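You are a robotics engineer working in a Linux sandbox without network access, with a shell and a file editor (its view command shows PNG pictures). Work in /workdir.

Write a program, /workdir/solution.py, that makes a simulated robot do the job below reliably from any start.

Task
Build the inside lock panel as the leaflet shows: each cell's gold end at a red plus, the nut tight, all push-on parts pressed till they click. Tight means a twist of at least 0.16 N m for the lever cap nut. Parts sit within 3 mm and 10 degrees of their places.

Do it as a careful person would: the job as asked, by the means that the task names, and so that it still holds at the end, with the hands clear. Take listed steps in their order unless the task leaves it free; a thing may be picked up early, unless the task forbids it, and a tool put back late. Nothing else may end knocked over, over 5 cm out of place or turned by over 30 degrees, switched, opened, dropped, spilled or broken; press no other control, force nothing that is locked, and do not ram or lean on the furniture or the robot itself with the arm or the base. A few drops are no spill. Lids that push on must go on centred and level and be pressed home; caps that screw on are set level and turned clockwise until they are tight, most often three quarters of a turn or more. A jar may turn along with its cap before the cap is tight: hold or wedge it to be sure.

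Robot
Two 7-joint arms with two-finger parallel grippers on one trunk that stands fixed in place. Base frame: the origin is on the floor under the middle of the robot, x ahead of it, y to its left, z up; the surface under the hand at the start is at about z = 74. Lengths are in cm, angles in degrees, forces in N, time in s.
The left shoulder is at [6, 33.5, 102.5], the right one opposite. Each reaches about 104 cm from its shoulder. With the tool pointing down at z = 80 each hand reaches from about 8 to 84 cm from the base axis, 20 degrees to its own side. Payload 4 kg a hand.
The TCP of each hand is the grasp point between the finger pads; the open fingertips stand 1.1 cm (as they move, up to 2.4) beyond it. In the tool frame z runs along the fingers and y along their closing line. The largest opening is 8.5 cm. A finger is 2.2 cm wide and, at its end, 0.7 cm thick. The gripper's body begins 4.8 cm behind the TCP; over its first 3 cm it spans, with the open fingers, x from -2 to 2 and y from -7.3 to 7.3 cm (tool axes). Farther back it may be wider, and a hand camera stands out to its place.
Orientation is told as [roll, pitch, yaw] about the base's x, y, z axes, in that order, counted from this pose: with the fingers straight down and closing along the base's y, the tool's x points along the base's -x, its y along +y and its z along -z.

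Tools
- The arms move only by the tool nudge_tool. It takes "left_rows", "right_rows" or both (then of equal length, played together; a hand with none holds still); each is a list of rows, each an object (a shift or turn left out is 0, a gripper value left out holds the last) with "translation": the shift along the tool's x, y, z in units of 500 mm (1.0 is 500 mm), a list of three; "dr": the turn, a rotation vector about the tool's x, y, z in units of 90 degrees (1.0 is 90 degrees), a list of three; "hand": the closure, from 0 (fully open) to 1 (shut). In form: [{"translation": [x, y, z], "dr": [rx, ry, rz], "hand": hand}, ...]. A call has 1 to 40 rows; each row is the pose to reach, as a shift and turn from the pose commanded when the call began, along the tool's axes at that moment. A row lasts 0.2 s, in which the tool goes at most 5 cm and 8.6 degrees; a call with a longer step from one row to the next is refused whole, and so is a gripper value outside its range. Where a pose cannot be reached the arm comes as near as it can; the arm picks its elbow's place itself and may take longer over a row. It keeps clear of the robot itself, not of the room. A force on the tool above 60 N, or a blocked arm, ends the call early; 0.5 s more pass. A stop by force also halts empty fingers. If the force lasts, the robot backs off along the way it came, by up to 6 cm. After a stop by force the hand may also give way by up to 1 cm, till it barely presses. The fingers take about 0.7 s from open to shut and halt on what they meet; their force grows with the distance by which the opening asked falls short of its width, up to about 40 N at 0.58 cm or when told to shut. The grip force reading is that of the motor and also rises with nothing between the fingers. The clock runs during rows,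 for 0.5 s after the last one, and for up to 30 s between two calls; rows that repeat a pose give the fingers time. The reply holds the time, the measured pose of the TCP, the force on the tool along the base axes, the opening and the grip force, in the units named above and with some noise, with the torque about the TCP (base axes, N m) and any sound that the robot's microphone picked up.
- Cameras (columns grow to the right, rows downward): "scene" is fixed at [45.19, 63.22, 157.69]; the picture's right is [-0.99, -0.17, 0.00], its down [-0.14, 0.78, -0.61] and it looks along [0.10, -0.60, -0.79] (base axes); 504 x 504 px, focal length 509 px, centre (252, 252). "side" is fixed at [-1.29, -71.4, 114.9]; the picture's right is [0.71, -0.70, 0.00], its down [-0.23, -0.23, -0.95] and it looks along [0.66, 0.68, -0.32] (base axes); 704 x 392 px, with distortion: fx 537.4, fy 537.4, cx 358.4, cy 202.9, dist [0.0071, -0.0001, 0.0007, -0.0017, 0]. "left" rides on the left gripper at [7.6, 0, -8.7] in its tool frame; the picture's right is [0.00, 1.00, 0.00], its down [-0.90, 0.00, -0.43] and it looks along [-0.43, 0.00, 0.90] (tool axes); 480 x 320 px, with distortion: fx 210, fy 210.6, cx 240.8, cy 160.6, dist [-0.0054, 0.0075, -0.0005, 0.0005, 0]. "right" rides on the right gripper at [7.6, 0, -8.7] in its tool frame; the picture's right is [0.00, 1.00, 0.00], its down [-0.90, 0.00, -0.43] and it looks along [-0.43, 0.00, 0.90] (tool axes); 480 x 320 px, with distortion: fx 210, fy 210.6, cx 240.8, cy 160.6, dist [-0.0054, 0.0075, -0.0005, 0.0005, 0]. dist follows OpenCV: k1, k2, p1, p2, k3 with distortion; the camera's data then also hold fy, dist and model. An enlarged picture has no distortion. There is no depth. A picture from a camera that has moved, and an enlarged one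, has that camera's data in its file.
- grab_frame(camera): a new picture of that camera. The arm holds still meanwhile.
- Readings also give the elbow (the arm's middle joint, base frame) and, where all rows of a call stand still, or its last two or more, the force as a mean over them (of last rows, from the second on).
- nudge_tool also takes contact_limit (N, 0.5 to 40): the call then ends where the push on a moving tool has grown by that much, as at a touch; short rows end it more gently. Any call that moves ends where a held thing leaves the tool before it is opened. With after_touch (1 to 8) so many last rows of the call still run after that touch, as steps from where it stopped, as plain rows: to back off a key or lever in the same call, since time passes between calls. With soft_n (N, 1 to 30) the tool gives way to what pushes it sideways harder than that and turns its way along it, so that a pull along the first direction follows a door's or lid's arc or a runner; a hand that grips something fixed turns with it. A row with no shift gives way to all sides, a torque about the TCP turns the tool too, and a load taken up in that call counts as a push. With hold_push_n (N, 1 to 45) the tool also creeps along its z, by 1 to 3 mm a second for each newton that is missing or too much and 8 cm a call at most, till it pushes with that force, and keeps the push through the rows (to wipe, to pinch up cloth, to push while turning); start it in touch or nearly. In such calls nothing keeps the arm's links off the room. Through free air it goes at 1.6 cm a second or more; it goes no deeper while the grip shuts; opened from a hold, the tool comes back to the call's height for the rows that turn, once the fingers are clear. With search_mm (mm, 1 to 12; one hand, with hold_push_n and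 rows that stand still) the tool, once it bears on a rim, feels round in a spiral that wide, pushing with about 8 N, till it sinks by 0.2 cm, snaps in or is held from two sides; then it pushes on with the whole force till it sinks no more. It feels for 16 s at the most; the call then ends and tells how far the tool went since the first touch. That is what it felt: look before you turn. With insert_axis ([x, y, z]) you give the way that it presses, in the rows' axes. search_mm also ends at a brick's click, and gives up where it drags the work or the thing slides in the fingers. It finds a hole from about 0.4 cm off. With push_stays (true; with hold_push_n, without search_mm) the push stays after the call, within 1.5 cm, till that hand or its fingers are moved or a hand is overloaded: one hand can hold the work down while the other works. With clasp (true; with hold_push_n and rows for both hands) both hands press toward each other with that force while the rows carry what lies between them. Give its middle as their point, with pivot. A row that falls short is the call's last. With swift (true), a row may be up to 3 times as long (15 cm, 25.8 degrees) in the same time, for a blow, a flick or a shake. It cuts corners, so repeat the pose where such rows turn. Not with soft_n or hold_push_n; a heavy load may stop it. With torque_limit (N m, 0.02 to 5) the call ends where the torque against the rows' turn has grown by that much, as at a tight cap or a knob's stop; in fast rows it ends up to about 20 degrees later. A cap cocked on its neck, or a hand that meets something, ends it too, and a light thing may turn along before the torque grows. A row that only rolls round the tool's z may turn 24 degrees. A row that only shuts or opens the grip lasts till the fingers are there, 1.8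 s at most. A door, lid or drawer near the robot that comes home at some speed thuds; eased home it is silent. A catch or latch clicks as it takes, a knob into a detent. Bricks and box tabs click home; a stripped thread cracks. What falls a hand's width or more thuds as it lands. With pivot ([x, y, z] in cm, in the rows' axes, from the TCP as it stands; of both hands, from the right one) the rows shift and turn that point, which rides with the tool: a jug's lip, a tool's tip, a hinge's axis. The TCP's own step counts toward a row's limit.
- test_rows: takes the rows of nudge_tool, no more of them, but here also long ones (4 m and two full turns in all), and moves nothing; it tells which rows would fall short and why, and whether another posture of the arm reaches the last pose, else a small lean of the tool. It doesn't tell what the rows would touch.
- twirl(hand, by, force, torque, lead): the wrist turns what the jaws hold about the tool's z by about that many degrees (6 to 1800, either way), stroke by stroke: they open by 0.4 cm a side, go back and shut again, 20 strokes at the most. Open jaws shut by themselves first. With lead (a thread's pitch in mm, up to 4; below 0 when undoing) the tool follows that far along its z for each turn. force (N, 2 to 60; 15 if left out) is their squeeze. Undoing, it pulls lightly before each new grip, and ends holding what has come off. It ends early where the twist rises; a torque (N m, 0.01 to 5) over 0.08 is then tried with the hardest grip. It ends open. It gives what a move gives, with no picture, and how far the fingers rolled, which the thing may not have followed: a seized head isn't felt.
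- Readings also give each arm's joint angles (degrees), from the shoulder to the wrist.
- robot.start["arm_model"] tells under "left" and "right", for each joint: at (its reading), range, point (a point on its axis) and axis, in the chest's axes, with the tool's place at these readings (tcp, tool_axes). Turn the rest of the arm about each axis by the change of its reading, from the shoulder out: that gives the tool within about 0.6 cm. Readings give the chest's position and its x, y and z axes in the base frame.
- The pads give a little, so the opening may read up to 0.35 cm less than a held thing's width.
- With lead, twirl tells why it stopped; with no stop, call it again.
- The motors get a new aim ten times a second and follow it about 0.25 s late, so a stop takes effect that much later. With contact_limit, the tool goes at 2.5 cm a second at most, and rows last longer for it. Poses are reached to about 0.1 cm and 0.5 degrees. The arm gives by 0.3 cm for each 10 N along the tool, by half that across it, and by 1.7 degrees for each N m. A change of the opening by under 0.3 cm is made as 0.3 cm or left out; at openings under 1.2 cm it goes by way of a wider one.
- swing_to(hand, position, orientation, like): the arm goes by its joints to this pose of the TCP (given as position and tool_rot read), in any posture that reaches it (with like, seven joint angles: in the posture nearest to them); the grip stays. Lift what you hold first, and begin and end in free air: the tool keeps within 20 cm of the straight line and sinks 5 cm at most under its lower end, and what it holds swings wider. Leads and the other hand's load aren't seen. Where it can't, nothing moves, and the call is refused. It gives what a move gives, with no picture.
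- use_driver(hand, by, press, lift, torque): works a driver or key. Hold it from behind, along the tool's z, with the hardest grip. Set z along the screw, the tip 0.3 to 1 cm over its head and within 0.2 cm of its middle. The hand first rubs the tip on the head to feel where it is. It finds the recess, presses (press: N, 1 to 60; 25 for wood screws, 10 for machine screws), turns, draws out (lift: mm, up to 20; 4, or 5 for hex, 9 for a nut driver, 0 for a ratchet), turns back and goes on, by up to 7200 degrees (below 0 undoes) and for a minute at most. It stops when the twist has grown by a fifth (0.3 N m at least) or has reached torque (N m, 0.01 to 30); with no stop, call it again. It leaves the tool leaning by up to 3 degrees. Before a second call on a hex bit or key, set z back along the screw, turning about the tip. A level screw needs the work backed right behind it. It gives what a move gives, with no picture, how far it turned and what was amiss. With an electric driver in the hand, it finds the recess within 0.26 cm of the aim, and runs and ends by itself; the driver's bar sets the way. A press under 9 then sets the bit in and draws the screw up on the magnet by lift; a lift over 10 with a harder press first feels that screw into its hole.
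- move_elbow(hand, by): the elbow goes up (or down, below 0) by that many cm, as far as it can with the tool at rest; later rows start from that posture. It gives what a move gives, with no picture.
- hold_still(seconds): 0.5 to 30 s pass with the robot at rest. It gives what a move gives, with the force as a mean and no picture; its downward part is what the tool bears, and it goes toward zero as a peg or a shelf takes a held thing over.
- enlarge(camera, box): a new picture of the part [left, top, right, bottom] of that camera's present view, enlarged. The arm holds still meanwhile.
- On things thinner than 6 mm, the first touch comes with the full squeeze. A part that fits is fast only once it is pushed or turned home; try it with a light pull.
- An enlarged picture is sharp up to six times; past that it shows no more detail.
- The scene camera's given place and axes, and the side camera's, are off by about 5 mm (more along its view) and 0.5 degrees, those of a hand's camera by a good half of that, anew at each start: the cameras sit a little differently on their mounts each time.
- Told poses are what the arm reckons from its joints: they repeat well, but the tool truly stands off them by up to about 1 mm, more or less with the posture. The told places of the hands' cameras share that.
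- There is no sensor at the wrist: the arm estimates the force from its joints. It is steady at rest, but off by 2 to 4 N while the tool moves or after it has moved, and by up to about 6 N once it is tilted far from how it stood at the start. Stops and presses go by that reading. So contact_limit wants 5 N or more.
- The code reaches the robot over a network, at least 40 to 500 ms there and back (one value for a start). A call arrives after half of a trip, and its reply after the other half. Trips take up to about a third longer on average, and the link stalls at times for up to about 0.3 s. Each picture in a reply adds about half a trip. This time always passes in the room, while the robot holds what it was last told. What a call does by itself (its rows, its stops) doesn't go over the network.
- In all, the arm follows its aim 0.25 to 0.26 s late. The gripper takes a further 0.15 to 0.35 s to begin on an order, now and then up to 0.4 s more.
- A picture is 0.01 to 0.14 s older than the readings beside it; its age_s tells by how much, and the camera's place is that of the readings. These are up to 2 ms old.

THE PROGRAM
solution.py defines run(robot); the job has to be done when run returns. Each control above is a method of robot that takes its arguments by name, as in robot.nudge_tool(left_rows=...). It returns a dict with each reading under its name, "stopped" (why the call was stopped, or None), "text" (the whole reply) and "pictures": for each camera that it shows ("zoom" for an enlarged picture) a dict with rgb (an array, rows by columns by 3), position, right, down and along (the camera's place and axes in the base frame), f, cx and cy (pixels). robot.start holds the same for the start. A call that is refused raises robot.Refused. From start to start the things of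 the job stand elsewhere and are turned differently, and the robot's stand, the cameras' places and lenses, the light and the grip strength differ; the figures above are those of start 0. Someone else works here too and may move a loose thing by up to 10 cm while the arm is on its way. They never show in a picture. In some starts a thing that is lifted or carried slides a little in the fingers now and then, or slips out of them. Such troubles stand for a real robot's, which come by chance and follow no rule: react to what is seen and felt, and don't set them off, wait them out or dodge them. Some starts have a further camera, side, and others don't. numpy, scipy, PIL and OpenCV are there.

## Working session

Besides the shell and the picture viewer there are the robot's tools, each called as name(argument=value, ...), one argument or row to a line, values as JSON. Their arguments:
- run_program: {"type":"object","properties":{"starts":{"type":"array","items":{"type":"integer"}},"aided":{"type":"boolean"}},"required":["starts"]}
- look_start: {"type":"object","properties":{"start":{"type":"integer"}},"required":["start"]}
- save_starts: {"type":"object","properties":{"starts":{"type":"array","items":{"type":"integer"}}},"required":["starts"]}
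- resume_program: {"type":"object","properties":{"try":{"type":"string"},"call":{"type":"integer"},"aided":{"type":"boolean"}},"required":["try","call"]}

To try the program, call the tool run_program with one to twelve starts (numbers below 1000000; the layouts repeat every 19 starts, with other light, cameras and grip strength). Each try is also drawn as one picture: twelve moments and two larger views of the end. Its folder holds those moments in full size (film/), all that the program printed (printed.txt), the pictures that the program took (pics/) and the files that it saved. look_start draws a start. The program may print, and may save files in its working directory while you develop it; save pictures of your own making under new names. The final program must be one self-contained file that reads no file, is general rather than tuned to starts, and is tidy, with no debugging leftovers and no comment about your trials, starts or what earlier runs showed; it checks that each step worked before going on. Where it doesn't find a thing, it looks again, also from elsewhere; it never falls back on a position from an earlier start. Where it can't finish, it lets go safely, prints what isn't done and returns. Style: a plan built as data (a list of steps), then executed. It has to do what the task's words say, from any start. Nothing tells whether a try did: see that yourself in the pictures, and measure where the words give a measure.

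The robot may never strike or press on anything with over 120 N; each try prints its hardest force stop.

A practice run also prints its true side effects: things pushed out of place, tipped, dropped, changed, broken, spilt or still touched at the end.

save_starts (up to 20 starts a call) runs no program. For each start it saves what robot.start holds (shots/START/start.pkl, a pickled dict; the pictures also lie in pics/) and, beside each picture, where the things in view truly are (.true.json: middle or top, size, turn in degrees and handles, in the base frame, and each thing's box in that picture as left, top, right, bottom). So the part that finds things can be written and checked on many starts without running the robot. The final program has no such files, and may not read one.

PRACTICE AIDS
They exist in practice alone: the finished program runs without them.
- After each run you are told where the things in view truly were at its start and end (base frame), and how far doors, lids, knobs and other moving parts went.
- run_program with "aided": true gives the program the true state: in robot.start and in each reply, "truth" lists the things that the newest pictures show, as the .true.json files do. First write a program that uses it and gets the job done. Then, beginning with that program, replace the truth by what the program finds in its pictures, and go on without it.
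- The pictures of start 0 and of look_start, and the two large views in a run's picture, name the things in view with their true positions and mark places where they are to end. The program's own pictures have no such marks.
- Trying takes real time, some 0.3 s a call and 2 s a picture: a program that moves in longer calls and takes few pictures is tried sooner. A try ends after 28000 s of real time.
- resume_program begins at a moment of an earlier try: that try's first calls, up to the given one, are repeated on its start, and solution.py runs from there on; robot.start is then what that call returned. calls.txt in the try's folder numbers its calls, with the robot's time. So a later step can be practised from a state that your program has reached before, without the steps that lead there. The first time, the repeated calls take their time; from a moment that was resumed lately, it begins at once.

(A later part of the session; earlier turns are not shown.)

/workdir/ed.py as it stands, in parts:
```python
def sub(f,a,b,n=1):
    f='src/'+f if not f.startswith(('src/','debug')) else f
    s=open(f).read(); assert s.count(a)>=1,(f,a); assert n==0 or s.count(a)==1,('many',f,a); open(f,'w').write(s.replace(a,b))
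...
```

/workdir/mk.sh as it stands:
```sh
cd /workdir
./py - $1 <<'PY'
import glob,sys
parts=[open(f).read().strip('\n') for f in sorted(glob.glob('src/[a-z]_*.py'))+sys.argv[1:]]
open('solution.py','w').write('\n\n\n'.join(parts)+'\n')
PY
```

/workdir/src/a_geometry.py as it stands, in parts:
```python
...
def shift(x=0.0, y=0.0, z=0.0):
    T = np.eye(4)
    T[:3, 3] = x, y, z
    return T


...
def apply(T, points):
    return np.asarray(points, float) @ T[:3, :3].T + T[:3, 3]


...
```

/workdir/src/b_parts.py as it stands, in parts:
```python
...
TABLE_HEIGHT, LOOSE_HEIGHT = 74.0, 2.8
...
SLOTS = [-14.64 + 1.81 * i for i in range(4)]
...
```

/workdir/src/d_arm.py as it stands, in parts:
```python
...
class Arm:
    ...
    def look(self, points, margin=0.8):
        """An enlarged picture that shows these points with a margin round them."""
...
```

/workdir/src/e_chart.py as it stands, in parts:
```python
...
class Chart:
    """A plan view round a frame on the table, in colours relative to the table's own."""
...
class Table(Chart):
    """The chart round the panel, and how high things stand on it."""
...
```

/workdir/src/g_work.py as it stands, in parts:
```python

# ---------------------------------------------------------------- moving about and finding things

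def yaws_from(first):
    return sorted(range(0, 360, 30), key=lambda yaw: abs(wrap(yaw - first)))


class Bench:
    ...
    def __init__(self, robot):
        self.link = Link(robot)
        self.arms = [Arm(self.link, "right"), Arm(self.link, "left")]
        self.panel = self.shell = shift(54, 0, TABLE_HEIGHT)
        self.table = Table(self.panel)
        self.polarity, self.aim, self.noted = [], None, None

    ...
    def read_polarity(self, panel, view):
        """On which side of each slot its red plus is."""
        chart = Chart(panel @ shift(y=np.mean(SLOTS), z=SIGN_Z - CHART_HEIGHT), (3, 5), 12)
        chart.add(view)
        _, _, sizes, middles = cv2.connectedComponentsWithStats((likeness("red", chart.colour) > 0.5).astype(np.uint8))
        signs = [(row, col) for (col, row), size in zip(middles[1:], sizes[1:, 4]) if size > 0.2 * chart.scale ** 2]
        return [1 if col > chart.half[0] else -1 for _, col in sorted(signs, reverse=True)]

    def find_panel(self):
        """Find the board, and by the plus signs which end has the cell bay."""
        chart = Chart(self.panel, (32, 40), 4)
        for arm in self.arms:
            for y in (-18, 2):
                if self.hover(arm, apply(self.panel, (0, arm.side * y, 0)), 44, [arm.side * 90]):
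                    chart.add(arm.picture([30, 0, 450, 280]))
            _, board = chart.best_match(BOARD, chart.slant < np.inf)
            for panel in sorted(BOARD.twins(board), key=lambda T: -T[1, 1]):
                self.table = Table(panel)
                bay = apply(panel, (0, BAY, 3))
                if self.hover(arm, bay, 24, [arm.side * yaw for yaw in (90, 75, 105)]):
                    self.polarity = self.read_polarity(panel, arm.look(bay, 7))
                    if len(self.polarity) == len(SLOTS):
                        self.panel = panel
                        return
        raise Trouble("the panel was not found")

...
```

```bash
cd /workdir && cat src/e_chart.py src/f_route.py
```

```text
# ---------------------------------------------------------------- the table from above

# Log ratios (red to green, blue to green) of each colour, once the table's own colour is divided out.
HUES = {"green": (-0.7, -0.7), "orange": (0.7, -1.05), "gold": (0.5, -0.95), "brown": (0.65, -0.5),
        "red": (1.2, -0.25), "blue": (-0.22, 0.5)}
TABLE_TINT = np.exp((-0.16, 0.0, 0.11))
CHART_HEIGHT = 0.7


def likeness(colour, relative):
    """How far colours relative to the table's are the named one, from 0 to 1; "other" is all that is not table."""
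    red, green, blue = np.moveaxis(np.log((relative + 0.04) / 1.04), -1, 0)
    if colour == "dark":
        return np.clip((-0.15 - blue) / 0.5, 0, 1)
    if colour == "table":
        return 1 - likeness("other", relative)
    if colour == "other":
        off = np.maximum(np.hypot(red - green, blue - green) / 0.2, np.maximum(red / 0.45, -green / 1.1))
        return np.clip(3 * off - 1.3, 0, 1)
    a, b = np.array(HUES[colour]) / np.dot(HUES[colour], HUES[colour])
    along, across = a * (red - green) + b * (blue - green), a * (blue - green) - b * (red - green)
    return np.clip((along - 1.5 * np.abs(across) - 0.2) / 0.3, 0, 1)


def colours_agree(kind, T, view):
    """The least share of any colour's probes that show it."""
    shares = [1.0]
    for colour, points in kind.probes.items():
        points = apply(T, points)
        points = points[view.shows(points)]
        if len(points):
            seen = view.colours(view.project(points)[None])
            seen[..., 0] *= np.where(seen[..., 0] > 250, 1.3, 1.0)  # An overexposed red is brighter than it reads.
            shares.append(likeness(colour, seen / (TABLE_TINT * view.table_colour[1])).mean())
    return min(shares)


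def measure(kind, T, view, span=0.8):
    """The pose of a thing that lies near T, and how well the picture confirms it."""
    middle = apply(T, kind.shape.middle)
    yaws = np.arange(-4, 5) * 10 / kind.shape.size if kind.period else [0]
    T = search(kind.shape, [about(middle, turn(Z, yaw)) @ T for yaw in yaws], view, span)[0]
    T = refine(kind.shape, T, [view], (0.3, 0.3, 0, 0, 0, 4 if kind.period else 0))
    return T, agreement(kind.shape, T, [view]) * (colours_agree(kind, T, view) > 0.3)


def recognise(kind, view, spot):
    """The best pose for a thing of this kind near a spot on the table, and how well the picture confirms it."""
    guesses = search(kind.shape, [shift(*spot) @ T for T in kind.looks()], view, 2.0)
    return max((measure(kind, T, view) for T in guesses[:6]), key=lambda result: result[1])


def triangulate(kind, T, views):
    """From two views, the pose of a thing that may lie on or against another, and how well they confirm it."""
    middle = apply(T, kind.shape.middle)
    fits = [[measure(kind, about(middle, turn(Z, yaw)) @ T, view) for view in views] for yaw in (0, 180)]
    seeds, _ = zip(*max(fits, key=lambda fit: sum(share for _, share in fit)))
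    spin = 4 if kind.period else 0
    level = refine(kind.shape, seeds[0], views, (0.3, 0.3, 0, 0, 0, spin), seeds=seeds)
    frame = shift(*middle) @ turn(Z, heading(seeds[0][:3, 0]))
    free = refine(kind.shape, seeds[0], views, (0.5, 0.5, 0.6, 0, 8 * (kind is CELL), spin), frame, seeds)
    rise = apply(free, kind.shape.middle)[2] - middle[2]
    gain = agreement(kind.shape, free, views) - agreement(kind.shape, level, views)
    least_rise, least_gain = (0.17, 0.0) if kind is CELL else (0.35, 0.25)
    T = free if rise > least_rise and gain > least_gain else level
    return T, min(agreement(kind.shape, T, views), *(measure(kind, T, view)[1] for view in views))


def locate(kind, spot, eye, views, table):
    """The pose of a thing that may lean, seen at a spot from an eye, and how well two more views confirm it."""
    shape, (first, second) = kind.shape, views

    def credit(T):
        return table.bears(shape, T) * math.prod(0.2 + colours_agree(kind, T, view) for view in views)

    def worth(T):
        return credit(T) * evidence(kind, T, views)

    def deepen(T, span=2.52):
        T, _ = measure(kind, T, first, 0.3)
        sight = first.eye - apply(T, shape.middle)
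        depths = [shift(*sight * rise / sight[2]) @ T for rise in np.arange(-span, span + 0.1, 0.12)]
        T = max(depths, key=lambda T: agreement(shape, T, [second]) * credit(T))
        for _ in range(2):
            T = refine(shape, T, views, (0.5, 0.5, 0.6, 10, 10, 6 if kind.period else 0),
                       shift(*apply(T, shape.middle)))
        return T

    def best_at(slope):
        places = [shift(*spot + rise * (eye - spot) / (eye - spot)[2]) for rise in (-2, -0.7, 0.6, 2)]
        leans = [turn(turn(Z, yaw)[:3, 0], slope) for yaw in range(0, 360 if slope else 1, 60 if kind.period else 30)]
        guesses = [place @ lean @ T for place in places for lean in leans for T in kind.looks(None)]
        T = max(map(deepen, search(shape, guesses, first, 0.6 if kind is CELL else 2.0)[:16]), key=worth)
        if slope and kind.tipped is None and shape.size > 2.8:  # The slope of a small thing shows too faintly.
            for step in (14, 9, 6):
                rocked = [about(apply(T, shape.middle), turn(axis, step)) @ T for axis in (X, Y, -X, -Y)]
                T = max([T] + [deepen(P, 0.96) for P in rocked], key=worth)
        return (0.85 if slope else 1.0) * worth(T), T

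    _, T = max(map(best_at, (0, *kind.leans)), key=lambda option: option[0])
    return T, (credit(T) > 0.2) * agreement(shape, T, views)


def evidence(kind, T, views):
    """How much the pictures speak for a thing of this kind in this pose, to set against other kinds."""
    singly = [confirmed(kind.shape, measure(kind, T, view)[0], [view]) for view in views]
    return float(np.sum(np.concatenate([confirmed(kind.shape, T, views), *singly]) - 0.35)) / 2


def likeliest(found, views, part):
    """Of several kinds with their poses, the one that the pictures speak for, the part upright in case of doubt."""
    return max(found, key=lambda option: evidence(*option, views) + 5 * (option[0] is part), default=None)


def disc(radius):
    return cv2.getStructuringElement(cv2.MORPH_ELLIPSE, (2 * round(radius) + 1,) * 2)


class Chart:
    """A plan view round a frame on the table, in colours relative to the table's own."""

    def __init__(self, frame, half_size, scale):
        self.frame, self.scale = frame, scale
        self.half = np.array(half_size) * scale
        self.x, self.y = np.meshgrid(np.arange(-self.half[0], self.half[0] + 1) / scale,
                                     np.arange(self.half[1], -self.half[1] - 1, -1) / scale)
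        self.colour = np.ones(self.x.shape + (3,), np.float32)
        self.slant = np.full(self.x.shape, np.inf)

    def view(self):
        x, y, z = self.frame[:3, :3].T
        return View(dict(position=self.frame[:3, 3] + 1000 * z, right=x, down=-y, along=-z, f=1000 * self.scale,
                         cx=self.half[0] + 0.5, cy=self.half[1] + 0.5, rgb=160 * np.minimum(self.colour, 2)), np.eye(4))

    def pixels(self, points):
        return self.half + apply(inverse(self.frame), points)[..., :2] * (self.scale, -self.scale)

    def at(self, values, points):
        col, row = np.clip(np.round(self.pixels(points)).astype(int), 0, 2 * self.half).T
        return values[row, col]

    def near(self, point, radius):
        x, y, _ = apply(inverse(self.frame), point)
        return np.hypot(self.x - x, self.y - y) < radius

    def footprint(self, shape, T, margin):
        mask = np.zeros(self.x.shape, np.uint8)
        for solid in shape.solids or shape.hull or shape.marks:
            cv2.fillConvexPoly(mask, cv2.convexHull(np.round(self.pixels(apply(T, solid))).astype(np.int32)), 1)
        return cv2.dilate(mask, disc(margin * self.scale)) > 0

    def add(self, view, fresh=False):
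        """Draw in what this view shows more from above than earlier ones; a fresh one prevails anyhow."""
        points = apply(self.frame, np.stack([self.x, self.y, np.full_like(self.x, CHART_HEIGHT)], -1))
        slant = np.linalg.norm((points - view.eye)[..., :2], axis=-1) / (view.eye[2] - points[..., 2])
        use = (slant < np.maximum(self.slant, 0.6 * fresh)) & (slant < 1.3)
        use[use] = view.shows(points[use])
        colours = view.colours(view.project(points)) / view.table_colour
        self.colour[use], self.slant[use] = self.unshaded(colours, use)[use], slant[use]

    def unshaded(self, colours, use):
        """The colours, with the slow changes of the bare table's colour taken out."""
        bare = (use & (likeness("other", colours) < 1)).astype(np.float32)[..., None]
        shade, share = (cv2.blur(v, (8 * self.scale + 1,) * 2) + 0.03 for v in (colours * bare, bare.repeat(3, 2)))
        return colours * share / shade

    def largest_patch(self, marked, size):
        """The middle of the place of this size where most is marked, or None if hardly anything is."""
        marked = cv2.morphologyEx(marked.astype(np.float32), cv2.MORPH_OPEN, np.ones((3, 3)))
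        window = disc(0.6 * size * self.scale).astype(np.float32)
        area = cv2.filter2D(marked, -1, window, borderType=cv2.BORDER_CONSTANT)
        if area.max() < 0.8 * self.scale ** 2:
            return None
        spot = np.unravel_index(area.argmax(), area.shape)
        patch = (marked > 0) & (np.hypot(self.x - self.x[spot], self.y - self.y[spot]) < 0.8 * size)
        return apply(self.frame, (self.x[patch].mean(), self.y[patch].mean(), CHART_HEIGHT))

    def best_match(self, kind, likely):
        """The score and the pose of the best match for a thing of this kind, with each place weighted as likely."""
        view = self.view()
        edges = [cv2.GaussianBlur(m, (0, 0), 0.8) for m in edge_maps(view, 1)]
        clues = {colour: cv2.blur(likeness(colour, self.colour).astype(np.float32), (3, 3)) for colour in kind.probes}
        poses = [self.frame @ T for T in kind.looks()]
        best, which = np.zeros(self.x.shape, np.float32), np.zeros(self.x.shape, int)
        for i, T in enumerate(poses):
            _, uv, normals = edges_of(kind.shape, T, view)
            score = slid_sum([edges[b] for b in direction_bins(normals)], uv, self.half) / len(uv)
            for colour, points in kind.probes.items():
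                score *= 0.1 + slid_sum([clues[colour]] * len(points), view.project(apply(T, points)),
                                        self.half) / len(points)
            which[score > best] = i
            best = np.maximum(best, score)
        best *= likely
        spot = np.unravel_index(best.argmax(), best.shape)
        return best[spot], shift(*self.frame[:3, :3] @ (self.x[spot], self.y[spot], 0.0)) @ poses[which[spot]]


class Overview(Chart):
    """The chart of the top of the panel."""

    def __init__(self, panel):
        super().__init__(panel @ shift(z=3.5 - CHART_HEIGHT), (12, 19), 8)

    def unshaded(self, colours, use):
        return colours

    def newcomer(self, earlier, size):
        """The middle of a thing of this size that an earlier overview doesn't show, or None."""
        old, new = (np.log(cv2.blur(chart.colour, (3, 3)) + 0.15) for chart in (earlier, self))
        changed = np.maximum(new - cv2.dilate(old, disc(2)), cv2.erode(old, disc(2)) - new).max(2) > 0.15
        changed &= (self.slant < np.inf) & (earlier.slant < np.inf)
        changed &= (likeness("other", self.colour) > 0.5) | (np.abs(self.x) < 3.5)
        spot = self.largest_patch(changed & (np.abs(self.x) < 6), size)
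        return None if spot is None else self.largest_patch(changed & self.near(spot, 0.8 * size), size)


class Table(Chart):
    """The chart round the panel, and how high things stand on it."""

    def __init__(self, panel):
        super().__init__(shift(*panel[:3, 3]), (32, 66), 8)
        self.level = panel[2, 3]
        self.fixed = np.zeros(self.x.shape, np.float32)
        for low, high in PANEL_BLOCKS:
            self.fixed[self.footprint(Shape([lattice(low, high, 50)]), panel, 0)] = high[2]
        self.relief = np.zeros(self.x.shape, np.float32)
        for face in PANEL_RELIEF:
            self.build_up(Shape(marks=[face]), panel)
        self.open = self.fixed == 0
        self.walls, self.blockers = np.zeros(self.x.shape, np.float32), []
        self.chart_heights()
        self.take_stock()

    def take_stock(self):
        """Begin a search: all that shows is known to lie there, and no place has been looked at in vain."""
        beside_walls = cv2.dilate((self.walls > 9).astype(np.uint8), disc(2.5 * self.scale)) > 0
        self.others, self.hope = self.things() | beside_walls, self.open.astype(np.float32)

    def build_up(self, shape, T):
        """Add a thing to the relief of the panel as it stands now."""
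        top = apply(T, shape.corners)[:, 2].max() - self.level
        self.relief = np.maximum(self.relief, top * self.footprint(shape, T, 0))

    def enter(self, shape, T):
        """Add a fitted part, which may stand out over the table and hide some of it."""
        self.build_up(shape, T)
        self.chart_heights()
        if np.any(self.footprint(shape, T, 0) & (self.fixed == 0)):
            self.blockers.append((T, *np.add(shape.box, [[-0.3], [0.3]])))

    def chart_heights(self):
        self.heights = np.maximum.reduce([self.fixed, self.relief, self.walls])
        self.headroom = cv2.dilate(np.maximum(self.heights, LOOSE_HEIGHT), disc(2 * self.scale)) + 1.5

    def things(self):
        """Where the colour is not the table's, or an edge shows."""
        light = np.log(self.colour.mean(2) + 0.04)
        return (likeness("other", self.colour) > 0.5) | (cv2.morphologyEx(light, cv2.MORPH_GRADIENT, disc(1)) > 0.12)

    def new_things(self):
        return self.things() & self.open & ~self.others

    def news(self):
        """How much shows round each place that is not one of the other things known to lie there."""
        return cv2.blur(self.new_things().astype(np.float32), (self.scale + 3,) * 2)

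    def find_borders(self):
        """Tell the wide stretches that are not table: the floor in front, and the tall things at the back."""
        things = (self.things() & (self.fixed == 0)).astype(np.uint8)
        wide = cv2.morphologyEx(cv2.morphologyEx(things, cv2.MORPH_CLOSE, disc(3)),
                                cv2.MORPH_OPEN, disc(4.5 * self.scale))
        front = self.x[0, (things.mean(0) > 0.45) & (self.x[0] < -10)].max(initial=-22)
        self.open = (wide == 0) & (self.fixed == 0) & (np.abs(self.y) < 63) & (self.x > front) & (self.x < 28)
        wide |= cv2.dilate(wide, disc(2 * self.scale)) & things
        back = cv2.dilate(wide * ((self.x > 12) & (np.abs(self.y) < 62)) | (self.x > 28), disc(0.6 * self.scale))
        self.walls = np.minimum(3.0 * self.room(back), 27)
        self.chart_heights()

    def on_panel(self, kind, T):
        return bool(self.at(self.fixed, apply(T, kind.shape.middle)))

    def bears(self, shape, T):
        """Whether a thing in this pose could rest on the panel or the table, neither sunk in nor floating."""
        points = apply(T, np.vstack([shape.corners, shape.middle]))
        heights, relief = points[:, 2] - self.level, self.at(self.relief, points)
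        below_overhangs = np.minimum(relief, self.at(self.fixed, points))
        return heights[-1] > self.at(self.walls, points[-1]) - 1.5 and any(
            np.mean(heights < under - 0.7) < 0.15 and heights.min() < under.max() + 1.3
            for under in (relief, below_overhangs))

    def erase(self, kind, T):
        """Take a thing off the chart. It may now turn up anywhere."""
        self.colour[self.footprint(kind.shape, T, 0.5)] = 1.0
        self.hope = self.open.astype(np.float32)

    def clears(self, points, poses):
        """Whether these points of a hand pass well over everything in each of the poses."""
        points = np.vstack([apply(T, points) for T in poses])
        return bool(np.all(points[:, 2] - self.level > self.at(self.headroom, points)))

    def room(self, bare):
        return cv2.distanceTransform(bare.astype(np.uint8), cv2.DIST_L2, 5) / self.scale

    def free_spots(self, radius):
        """A few places near the panel with this much bare table round them."""
        room = self.room(self.open & ~self.things())
        worth = np.where(room > radius, 4 * np.minimum(room, radius + 5) - np.hypot(self.x + 8, self.y), -np.inf)
        spots = []
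        while len(spots) < 7 and worth.max() > -np.inf:
            spot = np.unravel_index(worth.argmax(), worth.shape)
            spots.append(self.frame @ shift(self.x[spot], self.y[spot]))
            worth[self.near(spots[-1][:3, 3], 9)] = -np.inf
        return spots


# ---------------------------------------------------------------- choosing holds

STOP_COST, ROUGH_COST = 2.0, 8.0


@dataclass(eq=False)
class Hold:
    """A way to hold a part: the tool's pose in the part's frame, the width held, and whether it can be fitted so.

    In a rough hold the fingers only get round the part, and may shift it as they close.
    """
    tool: np.ndarray
    width: float
    fits: bool
    rough: bool = False

    def __post_init__(self):
        self.tool = self.tool @ DOWN @ shift(z=-tip_length(self.width))
        self.opening = min(self.width + 1.1, FULL_OPENING)
        self.points = np.vstack([hand_points(self.opening), lattice((-1.1, 0, 0), (1.1, 0, tip_length(self.width)), 3)])


@dataclass(eq=False)
class Load:
    """A part in a hand, with its pose in the tool frame, and whether it is held fast by its seat too."""
    kind: Kind
    hold: Hold
    pose: np.ndarray
    fast: bool = False


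def holds_of(kind):
    holds = []
    if kind.grip:
        width, tips, across = kind.grip
        holds = [Hold(shift(z=tips) @ turn(Z, across + flip), width, True) for flip in (0, 180)]
    # Tilted fingers reach farther, and can roll a part over. They take a low part with their lower corner.
    tilts, corner = (0, 15, 25, 35), 0.7
    if len(kind.rests) > 1 or kind.tipped is not None:
        tilts, corner = (0, 15, 35, 55), 0.0 if kind.shape.size > 3 else 0.4
    for rest, sides in kind.rests:
        for (across, width, *aside), flip, tilt in itertools.product(sides, (0, 180),
                                                                     np.union1d(tilts, np.negative(tilts))):
            tips = turn(Z, across) @ shift(*aside) @ shift(z=0.2 + (1.1 - corner) * abs(math.sin(math.radians(tilt))))
            tool = tips @ turn(Z, flip) @ turn(Y, tilt) @ shift(x=-corner * np.sign(tilt))
            holds.append(Hold(inverse(rest) @ tool, width, False))
    return holds


def rough_holds(shape, T):
    """Holds from above, with the fingers turned every way, for a thing that lies in the pose T."""
    for yaw, tilt, aside in itertools.product(range(0, 360, 15), (0, -10, 10, -20, 20, -30, 30), (0, -0.7, 0.7)):
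        corners = apply(turn(Z, -yaw) @ T, shape.corners)
        low, high = corners.min(0), corners.max(0)
        x, y, z = (low + high) / 2
        tips = turn(Z, yaw) @ shift(x + aside, y, max(z - 0.5, low[2] + 0.25 + abs(tilt) / 55)) @ turn(Y, tilt)
        if high[1] - low[1] < FULL_OPENING - 1.1:
            yield Hold(inverse(T) @ tips, high[1] - low[1], False, True)


class Route:
    """Chooses the arm and the hold for a part, and where to set it down if no hold takes it straight to its seat."""

    def __init__(self, table, arms, kind, T, failed):
        self.table, self.kind, self.start, self.failed = table, kind, T, failed
        self.arms, self.options = arms, list(itertools.product(arms, holds_of(kind)))
        top = apply(T, kind.shape.corners)[:, 2].max() - table.level
        others = table.things() & table.open & ~table.footprint(kind.shape, T, max(0.55, 0.3 * top))
        self.crowding = np.clip(1 - table.room(~others) / 0.8, 0, 1)

    def reach_cost(self, arm, T):
        tilt = angle(T[:3, 2], -Z)
        ease = min(arm.ease(T), arm.ease(shift(z=8) @ T)) if tilt < 62 else 0
        if ease <= 0:
            return np.inf
        tries = sum(a is arm and distance(T, P) < 12 and turn_between(T, P) < 20 for a, P in self.failed)
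        return 2 * (1 - ease) ** 2 + tilt / 50 + abs(arm.posture(T)[1][6]) / 600 + 1.5 * tries

    def cost(self, arm, hold, T):
        cost = self.reach_cost(arm, T @ hold.tool)
        if cost == np.inf:
            return cost
        points = apply(T @ hold.tool, hold.points)
        height = points[:, 2] - self.table.level
        ground = self.table.heights
        if self.table.on_panel(self.kind, T):
            ground, cost = self.table.relief, cost + angle((T @ hold.tool)[:3, 2], -Z) / 10
        depth = (self.table.at(ground, points) - height).max()
        if height.min() < -0.05 or depth > LOOSE_HEIGHT:
            return np.inf
        crowding = self.table.at(self.crowding, points[height < LOOSE_HEIGHT])
        return cost + 10 * max(depth, 0) + 3 * crowding.max(initial=0) + 0.02 * crowding.sum()

    def costs(self, T):
        """For each option, its least cost to take the part at T, and the twin of T that has it."""
        twins = self.kind.twins(T)
        table = np.array([[self.cost(arm, hold, P) + 6 * abs((P @ hold.tool)[2, 1]) for P in twins]
                          for arm, hold in self.options])
        return table.min(1), [twins[i] for i in table.argmin(1)]

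    def places(self, margin, poses):
        """These poses, at each of a few free spots on the table."""
        return [spot @ T for spot in self.table.free_spots(self.kind.shape.size / 2 + margin) for T in poses]

    def last_leg(self, arm, hold, seat, ends):
        """The cost of ending with this hold, and where: at the seat, or, if fallen, tipped over at one of the ends."""
        if self.kind.tipped is None:
            return self.reach_cost(arm, seat @ hold.tool) if hold.fits else np.inf, seat
        drop = max(0.0, 0.1 - apply(self.kind.tipped @ hold.tool, hold.points)[:, 2].min())
        ends = [shift(z=drop) @ T for T in ends if drop < 0.6]
        return min(((self.cost(arm, hold, T) + 2 * drop, T) for T in ends),
                   key=lambda end: end[0], default=(np.inf, None))

    def first_leg(self, seat):
        """The arm, the hold, the part's pose for that hold, where to take it, and whether this leg is the last."""
        here, twins = self.costs(self.start)
        ends = [] if self.kind.tipped is None else self.places(
            3, [turn(Z, yaw) @ self.kind.tipped for yaw in range(0, 360, 30)])
        final, ends = zip(*(self.last_leg(arm, hold, seat, ends) for arm, hold in self.options))
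        value, targets = np.array(final), ends
        if (here + final).min() > here.min() + STOP_COST:
            stops = [self.costs(T) for T in self.places(2, self.kind.ways_to_lie(30))]
            there = np.array([costs for costs, _ in stops]).reshape(-1, len(final))
            for _ in range(3 * bool(stops)):
                via = there + (there + value).min(1, keepdims=True) + STOP_COST
                value = np.minimum(final, via.min(0))
                targets = [ends[i] if final[i] <= value[i] else stops[k][1][i] for i, k in enumerate(via.argmin(0))]
        best = int((here + value).argmin())
        if here[best] > ROUGH_COST or value[best] == np.inf:
            options = list(itertools.product(self.arms, rough_holds(self.kind.shape, self.start)))
            costs = [self.cost(arm, hold, self.start) + 0.3 * hold.width + ROUGH_COST for arm, hold in options]
            if min(costs, default=np.inf) < here[best] + value[best]:
                return *options[int(np.argmin(costs))], self.start, None, False
        if here[best] + value[best] == np.inf:
            raise Trouble(f"no hand can take the {self.kind.name} where it lies")
        return *self.options[best], twins[best], targets[best], final[best] <= value[best]

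    def way_down(self, arm, hold):
        """The best pose in which to leave the held part on the table."""
        poses = self.places(3, self.kind.ways_to_lie(30))
        costs = [self.cost(arm, hold, T) for T in poses]
        if min(costs, default=np.inf) == np.inf:
            raise Trouble(f"there is no room to put the {self.kind.name} down")
        return poses[int(np.argmin(costs))]
```

```bash
cd /workdir && cat > /tmp/e.py <<'E'
from ed import *
sub('src/g_work.py','''# ---------------------------------------------------------------- moving about and finding things

def yaws_from''','''# ---------------------------------------------------------------- moving about and finding things

WORK_AREA = shift(54, 0, TABLE_HEIGHT)  # The middle of what both hands reach; the panel is looked for round it.


def yaws_from''')
sub('src/g_work.py','''        self.panel = self.shell = shift(54, 0, TABLE_HEIGHT)
        self.table = Table(self.panel)
''','''        self.panel = self.shell = None
        self.table = Table(WORK_AREA)
''')
sub('src/g_work.py','chart = Chart(self.panel, (32, 40), 4)','chart = Chart(WORK_AREA, (32, 40), 4)')
sub('src/g_work.py','apply(self.panel, (0, arm.side * y, 0)), 44','apply(WORK_AREA, (0, arm.side * y, 0)), 44')
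E
cat ed.py | head -20; cp /tmp/e.py e_tmp.py; ./py e_tmp.py; rm e_tmp.py; diff src/g_work.py src_bak_042/g_work.py; cat exp3.py; cat inj.py
```

```text
def sub(f,a,b,n=1):
    f='src/'+f if not f.startswith(('src/','debug')) else f
    s=open(f).read(); assert s.count(a)>=1,(f,a); assert n==0 or s.count(a)==1,('many',f,a); open(f,'w').write(s.replace(a,b))
def between(f,a,b,new):
    f='src/'+f if not f.startswith(('src/','debug')) else f
    s=open(f).read(); i=s.index(a); j=s.index(b,i) if b else len(s); open(f,'w').write(s[:i]+new+s[j:])
5,7d4
< WORK_AREA = shift(54, 0, TABLE_HEIGHT)  # The middle of what both hands reach; the panel is looked for round it.
< 
< 
18,19c15,16
<         self.panel = self.shell = None
<         self.table = Table(WORK_AREA)
---
>         self.panel = self.shell = shift(54, 0, TABLE_HEIGHT)
>         self.table = Table(self.panel)
65c62
<         chart = Chart(WORK_AREA, (32, 40), 4)
---
>         chart = Chart(self.panel, (32, 40), 4)
68c65
<                 if self.hover(arm, apply(WORK_AREA, (0, arm.side * y, 0)), 44, [arm.side * 90]):
---
>                 if self.hover(arm, apply(self.panel, (0, arm.side * y, 0)), 44, [arm.side * 90]):

# fault injection: let each part go at a random point of its carry
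import zlib
_cross=Bench.cross; LEFT={}
def cross(self,arm,goal):
    step=getattr(D,'step',None)
    if arm.load and step and LEFT.get(id(step),0)>0 and D.tag in('insert','set_down') and distance(arm.pose,goal)>5:
        rng=np.random.default_rng(zlib.crc32(repr((self.link.n,np.round(self.panel[:3,3],3).tolist())).encode()))
        if D.tag=='insert' or rng.random()<0.5:
            LEFT[id(step)]-=1
            points=np.vstack([hand_points(arm.opening),apply(arm.load.pose,lattice(*arm.load.kind.shape.box,2))])
            for height in self.table.level+np.arange(6,40,2):
                start,end=arm.raised(arm.pose,height),arm.raised(goal,height)
                if self.table.clears(points,arm.arc(start,end)): break
            way=list(arm.arc(start,end)); i=int(rng.integers(0,21)); arm.move(start,2.5)
            if i: arm.swing(way[i])
            d=(way[i+3]-way[i])[:3,3]; d=d/max(np.linalg.norm(d),1e-6)*min(np.linalg.norm(d),rng.uniform(1,7))
            P=arm.pose; rows=arm.rows([shift(*d*k/4)@P for k in(1,2,3,4,4)]); w=arm.opening
            for r in rows: r['hand']=float(np.clip(1-(w+0.7)/8.5,0,1))
            log('INJECT DROP',step.kind.name,(P@arm.load.pose)[:3,3]-self.panel[:3,3]); arm.nudge(rows); arm.grip(0); D.want=step.kind.name; D.before={k for k in D.truth}
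            raise Trouble('injected drop')
    return _cross(self,arm,goal)
Bench.cross=cross
_call2=Link.call
def call2(self,control,**a):
    r=_call2(self,control,**a)
    if getattr(D,'want',None) and control=='enlarge':
        ts=[t for t in r.get('truth',[]) if t['name'].endswith(D.want) and (D.want!='cell' or (t['name'],*np.round(t['centre'])) not in D.before)]
        if ts: t=ts[0]; D.want=None; log('TRUTH',np.array(t['centre'])-D.b.panel[:3,3],'tilt',t['tilt'])
    return r
Link.call=call2
_fit=Builder.fit; _find=Builder.find
class Skip(Exception): pass
def find(self,part):
    try: return _find(self,part)
    except Trouble:
        D.miss=getattr(D,'miss',0)+1
        if D.miss>=2: raise Skip()
        raise
Builder.find=find
def fit(self,step):
    D.miss=0; D.step=step; LEFT[id(step)]=(len(LEFT)%2 if step.kind is CELL else DROPS)
    try: _fit(self,step)
    except (Skip,Trouble): D.depth=0; D.step=None; log('GAVE UP',step.kind.name,f'#{self.link.n}'); self.recover([])
Builder.fit=fit
_print=print
def print(*a,**k):
    if 'file' in k: _print(*a,**k)
    else: log('PRINT',*a)
_make_plan=make_plan
def make_plan(p): return [s for i,s in enumerate(_make_plan(p)) if i in SUBSET]
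import re,sys,glob
n=bad=0
for f in sorted(glob.glob(f'runs/{sys.argv[1]}_*/log.txt')):
    print('==',f[5:-8]); cur=None
    def flush(end):
        global cur,n,bad
        if cur:
            n+=1; bad+=end=='GAVE'
            if 'all' in sys.argv or end=='GAVE' or any(c[0]=='!' for c in cur) or cur.count('x')>2: print(' ',*cur,end)
        cur=None
    for l in open(f):
        l=re.sub(r' +',' ',l.strip()).replace('[ ','[').replace(' ]',']'); t,_,r=l.partition(' ')
        if r.startswith('INJECT'): flush('again'); cur=[' '.join(r[12:].split(' [')[0].split()[::2]),t]
        elif cur is None:
            if r.startswith(('GAVE','Traceback','PRINT')): print('   ',l[:150])
        elif r.startswith('Traceback'): print('   ',l)
        elif r.startswith('TRUTH'): m=re.match(r'TRUTH \[(.*?)\] tilt (\S+)',r); cur.append('('+' '.join(f'{float(x):.1f}' for x in m[1].split())+f') t{float(m[2]):.0f}')
        elif r.startswith('newcomer'): cur.append('N-' if 'None' in r else 'N+')
        elif r.startswith('recognise') and not re.search(r' (on|upside) ',r): cur.append('x')
        elif r.startswith('PRINT') and 'injected' not in r: cur.append('!'+re.sub(r'.*(was not found|not where|get round|close on|shifted|slipped|stopped|go home|onto its|no hand|tight|no room|no way).*',r'\1',r).split()[-1])
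        elif r.startswith('picked'): cur.append('p')
        elif r.startswith(('DONE','GAVE')): cur=re.sub(r'(x ){3,}',lambda m:f'x x x{len(m[0])//2} ',' '.join(cur)+' ').replace('x x x','x x x ').split(); flush(r[:4])
print(n,'drops',bad,'given up')
```

```bash
cd /workdir && cat > e_tmp.py <<'E'
from ed import *
sub('src/g_work.py','''                    self.polarity = self.read_polarity(panel, arm.look(bay, 7))
                    if len(self.polarity) == len(SLOTS):
                        self.panel = panel
                        return
''','''                    polarity = self.read_polarity(panel, arm.look(bay, 7))
                    if len(polarity) == len(SLOTS):
                        self.panel, self.polarity = panel, polarity
                        return
''')
E
./py e_tmp.py; rm e_tmp.py; grep -n "panel" debug.py | head -20; (cat debug.py exp3.py; echo "SUBSET=range(14); DROPS=2") > tmp_dbg.py; sh mk.sh tmp_dbg.py; ./py -c "import solution"
```

```text
22:        if D.b: p=p+[x for x in D.b.arms if x.name==name][0].offset-D.b.panel[:3,3]-Z*tip_length(r[name+'_grip_width'])
46:def rel(T): return (inverse(D.b.panel)@T)
71:        log('align',f'#{views[0].rec["n"]}',v6(inverse(D.b.panel@inverse(T)@frame)@P@inverse(T)@frame)[[0,1,5]],'n',len(confirmed(shape,P,views)),'ag',round(agreement(shape,P,views),2)); views[0].rec.update(panel=P,blockers=views[0].blockers,marks=shape.marks)
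73:wrapm(Bench,'find_panel',lambda s,r,p:log('panel',v6(s.panel),s.polarity))
77:    r=_newcomer(self,*a); log('newcomer',f'#{D.link.n}',None if r is None else r-D.b.panel[:3,3]); return r
79:for n in('survey','look_round','examine','overview','find_on_panel','find_askew','study'): wrapm(Bench,n)
90:    finally: pickle.dump(dict(views=D.views,panel=D.b.panel,polarity=D.b.polarity,chart=(np.minimum(D.b.table.colour,2)*120).astype(np.uint8)),open('data.pkl','wb')); log('cpu',time.process_time())
```

```bash
cd /workdir && sed -i 's/self.panel = self.shell = None/self.panel = self.shell = WORK_AREA/' src/g_work.py && sh mk.sh tmp_dbg.py && ./py -c "import solution" && diff src/g_work.py src_bak_042/g_work.py | head -30
```

```text
5,7d4
< WORK_AREA = shift(54, 0, TABLE_HEIGHT)  # The middle of what both hands reach; the panel is looked for round it.
< 
< 
18,19c15,16
<         self.panel = self.shell = WORK_AREA
<         self.table = Table(WORK_AREA)
---
>         self.panel = self.shell = shift(54, 0, TABLE_HEIGHT)
>         self.table = Table(self.panel)
65c62
<         chart = Chart(WORK_AREA, (32, 40), 4)
---
>         chart = Chart(self.panel, (32, 40), 4)
68c65
<                 if self.hover(arm, apply(WORK_AREA, (0, arm.side * y, 0)), 44, [arm.side * 90]):
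---
>                 if self.hover(arm, apply(self.panel, (0, arm.side * y, 0)), 44, [arm.side * 90]):
75,77c72,74
<                     polarity = self.read_polarity(panel, arm.look(bay, 7))
<                     if len(polarity) == len(SLOTS):
<                         self.panel, self.polarity = panel, polarity
---
>                     self.polarity = self.read_polarity(panel, arm.look(bay, 7))
>                     if len(self.polarity) == len(SLOTS):
>                         self.panel = panel
```

run_program(
  starts=[3,9,12,17],
  aided=true,
)

```text
start 3: the program ran to its end; ended at 4320 s after 2235 calls; force stops 0; side effects: lamp lens on the floor; picture: runs/044_start3/film.png
truly, at the start (base frame, cm): large trim ring middle [63.9, 35.4, 74.4], turned 91.0 degrees; medium trim ring middle [44.9, 23.8, 74.4], turned -135.0 degrees; small trim ring middle [52.4, 37.8, 74.4], turned 113.0 degrees; paddle lever middle [74.3, 42.0, 75.2], turned 65.0 degrees; battery cell middle [47.6, -7.7, 74.7], turned -32.0 degrees; battery cell middle [41.5, -14.7, 74.7], turned 119.0 degrees; battery cell middle [58.0, -33.5, 74.7], turned -80.0 degrees; battery cell middle [41.0, -31.0, 74.7], turned 27.0 degrees; lever cap nut middle [59.0, 28.1, 74.7], turned 147.0 degrees; turn piece middle [54.6, 45.7, 75.0], turned 37.0 degrees; privacy button middle [44.5, 0.6, 74.8], turned -158.0 degrees; lamp lens middle [46.9, 32.1, 74.6], turned -34.0 degrees; radio module middle [76.8, -20.3, 74.5], turned -7.0 degrees; cell bay cover middle [61.4, -24.3, 74.6], turned -90.0 degrees; cell rest middle [47.5, -27.0, 74.5], turned -90.0 degrees; inside panel shell middle [59.0, 5.0, 78.1], turned -90.0 degrees
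truly, at the end (base frame, cm): large trim ring middle [59.0, 6.3, 77.9], turned 158.0 degrees; medium trim ring middle [59.1, 11.9, 77.9], turned -91.0 degrees; small trim ring middle [59.1, 16.7, 77.9], turned 166.0 degrees; paddle lever middle [54.7, 6.4, 79.5], turned -91.0 degrees; battery cell middle [59.0, -7.7, 76.6], turned -90.0 degrees; battery cell middle [59.0, -6.0, 76.6], turned 89.0 degrees; battery cell middle [59.0, -9.6, 76.6], turned 90.0 degrees; battery cell middle [59.0, -4.1, 76.6], turned -90.0 degrees; lever cap nut middle [59.0, 6.3, 81.4], turned 175.0 degrees; turn piece middle [59.1, 11.9, 79.4], turned 89.0 degrees; privacy button middle [59.1, 16.7, 79.1], turned -135.0 degrees; lamp lens middle [37.2, 39.2, 0.7], turned 44.0 degrees; radio module middle [59.0, -0.7, 76.7], turned -90.0 degrees; cell bay cover middle [58.9, -4.5, 77.9], turned -90.0 degrees; cell rest middle [47.5, -27.0, 74.5], turned -90.0 degrees

start 9: the program ran to its end; ended at 4487 s after 2177 calls; force stops 0; side effects: none; picture: runs/044_start9/film.png
truly, at the start (base frame, cm): large trim ring middle [47.6, 42.9, 74.4], turned 55.0 degrees; medium trim ring middle [27.3, 38.2, 74.4], turned -87.0 degrees; small trim ring middle [55.3, 39.3, 74.4], turned -18.0 degrees; paddle lever middle [56.2, 28.3, 75.2], turned 15.0 degrees; battery cell middle [33.8, -9.4, 74.7], turned 96.0 degrees; battery cell middle [25.3, -15.8, 74.7], turned 160.0 degrees; battery cell middle [42.1, -14.9, 74.7], turned -126.0 degrees; battery cell middle [28.5, -35.5, 74.7], turned 23.0 degrees; lever cap nut middle [43.4, 34.0, 74.7], turned 24.0 degrees; turn piece middle [32.1, -7.3, 75.0], turned 42.0 degrees; privacy button middle [27.4,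 15.1, 74.8], turned -162.0 degrees; lamp lens middle [52.3, -0.7, 74.6], turned -126.0 degrees; radio module middle [26.6, 4.4, 74.5], turned -108.0 degrees; cell bay cover middle [55.8, -23.7, 74.6], turned -78.0 degrees; inside panel shell middle [44.0, 10.0, 78.1], turned -90.0 degrees; cell rest middle [32.5, -22.0, 74.5], turned -90.0 degrees
truly, at the end (base frame, cm): large trim ring middle [44.0, 11.2, 77.9], turned 100.0 degrees; medium trim ring middle [44.1, 16.8, 77.9], turned 170.0 degrees; small trim ring middle [53.9, 26.9, 74.4], turned -142.0 degrees; paddle lever middle [39.7, 11.2, 79.5], turned -91.0 degrees; battery cell middle [44.0, -2.7, 76.6], turned 90.0 degrees; battery cell middle [44.0, 0.8, 76.6], turned 90.0 degrees; battery cell middle [44.0, -1.0, 76.6], turned 90.0 degrees; battery cell middle [43.9, -4.7, 76.6], turned 90.0 degrees; lever cap nut middle [44.0, 11.2, 81.4], turned -155.0 degrees; turn piece middle [44.1, 16.8, 79.4], turned -91.0 degrees; privacy button middle [44.1, 21.6, 79.1], turned 164.0 degrees; lamp lens middle [44.1, 25.1, 78.2], turned 68.0 degrees; radio module middle [44.0, 4.2, 76.7], turned -91.0 degrees; cell bay cover middle [43.9, 0.4, 77.9], turned -90.0 degrees; cell rest middle [32.5, -22.0, 74.5], turned -90.0 degrees

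start 12: the program ran to its end; ended at 4992 s after 2432 calls; force stops 0; side effects: none; picture: runs/044_start12/film.png
truly, at the start (base frame, cm): large trim ring middle [43.9, 32.6, 74.4], turned -78.0 degrees; medium trim ring middle [42.7, 39.8, 74.4], turned 114.0 degrees; small trim ring middle [42.2, 21.4, 74.4], turned -121.0 degrees; paddle lever middle [72.0, 28.0, 75.2], turned 165.0 degrees; battery cell middle [46.8, -19.6, 74.7], turned 43.0 degrees; battery cell middle [55.9, -24.9, 74.7], turned 85.0 degrees; battery cell middle [51.4, -39.5, 75.3], turned -99.0 degrees; battery cell middle [42.6, -36.9, 74.7], turned -153.0 degrees; lever cap nut middle [53.2, 31.4, 74.7], turned 121.0 degrees; turn piece middle [70.8, 3.9, 75.0], turned 164.0 degrees; privacy button middle [67.5, -2.5, 74.8], turned -105.0 degrees; lamp lens middle [38.5, 3.7, 74.6], turned 164.0 degrees; radio module middle [71.7, -12.6, 74.5], turned 109.0 degrees; cell bay cover middle [71.0, -28.4, 74.6], turned -61.0 degrees; cell rest middle [51.8, -37.2, 74.5], turned -99.0 degrees; inside panel shell middle [59.0, -5.0, 78.1], turned -90.0 degrees
truly, at the end (base frame, cm): large trim ring middle [59.0, -3.7, 77.9], turned 72.0 degrees; medium trim ring middle [59.1, 1.9, 77.9], turned -173.0 degrees; small trim ring middle [59.1, 6.7, 77.9], turned -25.0 degrees; paddle lever middle [54.7, -3.6, 79.5], turned -92.0 degrees; battery cell middle [59.0, -17.7, 76.6], turned -90.0 degrees; battery cell middle [59.0, -19.5, 76.6], turned -90.0 degrees; battery cell middle [59.0, -15.9, 76.6], turned 90.0 degrees; battery cell middle [59.0, -14.1, 76.6], turned -90.0 degrees; lever cap nut middle [59.0, -3.7, 81.4], turned 156.0 degrees; turn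 piece middle [59.1, 1.9, 79.4], turned -90.0 degrees; privacy button middle [59.1, 6.7, 79.1], turned 104.0 degrees; lamp lens middle [59.1, 10.2, 78.2], turned -33.0 degrees; radio module middle [59.0, -10.7, 76.7], turned -89.0 degrees; cell bay cover middle [72.5, -36.5, 74.6], turned 0.0 degrees; cell rest middle [51.8, -37.2, 74.5], turned -99.0 degrees

start 17: the program ran to its end; ended at 763 s after 441 calls; force stops 0; side effects: aa cell is still touched; picture: runs/044_start17/film.png
truly, at the start (base frame, cm): large trim ring middle [44.5, 24.9, 74.4], turned -76.0 degrees; medium trim ring middle [37.5, 30.9, 74.4], turned -154.0 degrees; small trim ring middle [39.0, 37.5, 74.4], turned -177.0 degrees; paddle lever middle [58.7, 37.5, 75.2], turned -113.0 degrees; battery cell middle [38.9, -1.7, 74.7], turned 70.0 degrees; battery cell middle [35.9, -20.5, 74.7], turned 15.0 degrees; battery cell middle [49.3, -23.6, 75.1], turned -128.0 degrees; battery cell middle [34.2, -33.2, 74.7], turned 30.0 degrees; lever cap nut middle [64.7, 26.5, 74.7], turned 100.0 degrees; turn piece middle [35.9, 14.4, 75.0], turned -123.0 degrees; privacy button middle [46.4, 10.1, 74.8], turned 8.0 degrees; lamp lens middle [67.4, -8.0, 74.6], turned -177.0 degrees; radio module middle [66.7, 16.9, 74.5], turned -98.0 degrees; cell bay cover middle [58.6, -28.8, 74.6], turned -112.0 degrees; cell rest middle [44.3, -24.4, 74.5], turned -99.0 degrees; inside panel shell middle [54.0, 10.0, 78.1], turned -90.0 degrees
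truly, at the end (base frame, cm): large trim ring middle [44.5, 24.9, 74.4], turned -76.0 degrees; medium trim ring middle [37.5, 30.9, 74.4], turned -154.0 degrees; small trim ring middle [39.0, 37.5, 74.4], turned -177.0 degrees; paddle lever middle [58.7, 37.5, 75.2], turned -113.0 degrees; battery cell middle [54.1, -2.9, 76.6], turned -90.0 degrees; battery cell middle [54.0, -4.7, 76.6], turned 90.0 degrees; battery cell middle [49.3, -23.6, 75.1], turned -128.0 degrees; battery cell middle [47.5, 0.5, 78.3], turned 0.0 degrees; lever cap nut middle [64.7, 26.5, 74.7], turned 100.0 degrees; turn piece middle [35.9, 14.4, 75.0], turned -123.0 degrees; privacy button middle [46.4, 10.1, 74.8], turned 8.0 degrees; lamp lens middle [67.4, -8.0, 74.6], turned -177.0 degrees; radio module middle [54.0, 4.1, 76.7], turned -90.0 degrees; cell bay cover middle [58.6, -28.8, 74.6], turned -112.0 degrees; inside panel shell middle [54.0, 9.9, 78.1], turned -90.0 degrees; cell rest middle [44.3, -24.4, 74.5], turned -99.0 degrees
```

```bash
cd /workdir && sh mk.sh && ./py inj.py 044; tail -40 runs/044_start17/log.txt | cut -c1-220
```

```text
== 044_start12
  radio 232.5 (-12.2 13.4 0.5) t90 x !where x p again
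  cell cover 996.8 x x x 8 N- !where x x x 8 N- !where N- !where N- !where p (9.7 -20.0 3.6) t180 !where x !where x !where p !shifted x x x 8 !where x x p p !its GAVE
  large ring 2033.8 (0.0 14.3 4.3) t11 x x x x x x x x N+ p again
  large ring 2203.2 (0.8 5.8 4.4) t13 x x x 8 N+ p DONE
  medium ring 2424.9 (0.4 15.8 3.9) t0 x x x x x x x x N+ p again
  medium ring 2603.3 (1.2 9.0 4.3) t15 x x x 8 N+ !on x x x 8 N+ p p DONE
  lamp 3229.7 (-7.1 11.2 0.7) t90 x p !shifted x p x p DONE
  privacy 3552.8 (9.6 6.6 0.8) t180 x !round x p x p x p DONE
  paddle 4149.3 (8.8 12.1 1.2) t0 x p !elsewhere. x p p DONE
  lever nut 4393.3 (0.2 19.8 1.2) t153 x !where x x x 8 N+ p x p x p p DONE
== 044_start17
  cell 697.4 N+ p !elsewhere. !room !room !room !room !room !room !room !room !room !room GAVE
    760.8 PRINT Stopped, as there is no room to put the cell down. Not fitted: cell, cell, cell bay cover, large trim ring, medium trim ring, small trim r
    761.9 PRINT The right hand stays where it is, as there is no room to put the cell down.
== 044_start3
    165.8 PRINT Trouble: the radio module has slipped from the fingers.
  cell cover 1045.0 (3.0 -20.8 2.9) t18 x x x 8 N+ p DONE
  large ring 1285.0 (4.1 12.4 3.2) t62 x x x x x x x x N+ p !elsewhere. x x p again
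  medium ring 1594.2 (-2.7 9.9 4.0) t0 x x x 8 N+ p DONE
  small ring 1792.0 (-0.5 14.8 4.0) t0 x x x 8 N+ p DONE
  lamp 1995.9 (-21.9 34.2 -73.2) t90 x x x 8 N- !found x x x 8 N- !where N- x x x 8 GAVE
  turn 2607.5 (15.3 11.8 1.3) t109 x x x 5 p !elsewhere. !stopped x p !stopped x p DONE
  paddle 2961.5 (-10.2 -0.1 1.5) t89 x !where x p !slipped x !where x !where N- p !elsewhere. x !where x p !slipped x p !stopped x p p !stopped x p again
  lever nut 3644.1 (1.6 14.4 4.3) t180 x x x x x x x x N+ p p again
  lever nut 3867.9 (-11.2 3.0 0.8) t180 x p x !where x p x p DONE
== 044_start9
  radio 294.0 (-10.8 -13.0 0.4) t90 x p p !stopped x p p p p DONE
    1089.8 PRINT Trouble: the cell is not where it was seen.
    1238.0 PRINT Trouble: the cell bay cover has slipped from the fingers.
  cell cover 1309.1 (9.1 -25.6 0.5) t0 x p !stopped x x x 8 N+ p DONE
  large ring 1636.8 (5.6 6.3 1.8) t41 x x x 8 N+ p p DONE
    1918.9 PRINT Trouble: the left hand was stopped on its way: stopped (left hand): the held thing left the tool; the commanded pose is now the measured 
  small ring 2142.1 (10.0 16.9 0.3) t180 x !where x !round N- !where N- !round !where !round x !round x x !round N- !where N- !where GAVE
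  lamp 2528.6 (6.4 -10.7 0.6) t90 x p !elsewhere. x p !elsewhere. x x p again
  lamp 2688.7 (-6.3 14.0 0.6) t90 x !on x p !elsewhere. x p x p DONE
  privacy 3034.5 (-11.1 16.5 0.7) t180 x p x p !stopped x p DONE
  paddle 3575.6 (3.6 4.1 3.4) t23 x x x x x x x x N+ p again
  lever nut 4050.5 (10.8 13.8 0.6) t180 x p x p !stopped x p again
67 drops 4 given up
  747.0     #427 nudge r {} tip [-7.18 -9.53  0.68] F [0.1, 1.0, 1.2] w 1.41 
  747.0   picked w 1.41
  748.4   PRINT Trouble: the cell lay awkwardly, and is put down elsewhere.
  748.4   RECOVER #428
  749.4   recover TROUBLE there is no room to put the cell down
  749.4   PRINT Trouble: there is no room to put the cell down.
  749.4   RECOVER #429
  750.5   recover TROUBLE there is no room to put the cell down
  750.5   PRINT Trouble: there is no room to put the cell down.
  750.5   RECOVER #430
  751.6   recover TROUBLE there is no room to put the cell down
  751.6   PRINT Trouble: there is no room to put the cell down.
  751.6   RECOVER #431
  752.8   recover TROUBLE there is no room to put the cell down
  752.8   PRINT Trouble: there is no room to put the cell down.
  752.8   RECOVER #432
  754.0   recover TROUBLE there is no room to put the cell down
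  754.0   PRINT Trouble: there is no room to put the cell down.
  754.0   RECOVER #433
  755.1   recover TROUBLE there is no room to put the cell down
  755.1   PRINT Trouble: there is no room to put the cell down.
  755.1   RECOVER #434
  756.2   recover TROUBLE there is no room to put the cell down
  756.2   PRINT Trouble: there is no room to put the cell down.
  756.2   RECOVER #435
  757.4   recover TROUBLE there is no room to put the cell down
  757.4   PRINT Trouble: there is no room to put the cell down.
  757.4   RECOVER #436
  758.5   recover TROUBLE there is no room to put the cell down
  758.5   PRINT Trouble: there is no room to put the cell down.
  758.5   RECOVER #437
  759.7   recover TROUBLE there is no room to put the cell down
  759.7   PRINT Trouble: there is no room to put the cell down.
  759.7 fit TROUBLE the cell could not be fitted
  759.7 GAVE UP cell #438
  759.7 RECOVER #438
  760.8 recover TROUBLE there is no room to put the cell down
  760.8 PRINT Stopped, as there is no room to put the cell down. Not fitted: cell, cell, cell bay cover, large trim ring, medium trim ring, small trim ring, lamp lens, privacy button, turn piece, paddle lever, lever cap 
  761.9 PRINT The right hand stays where it is, as there is no room to put the cell down.
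  762.9 cpu 66.80645142
```

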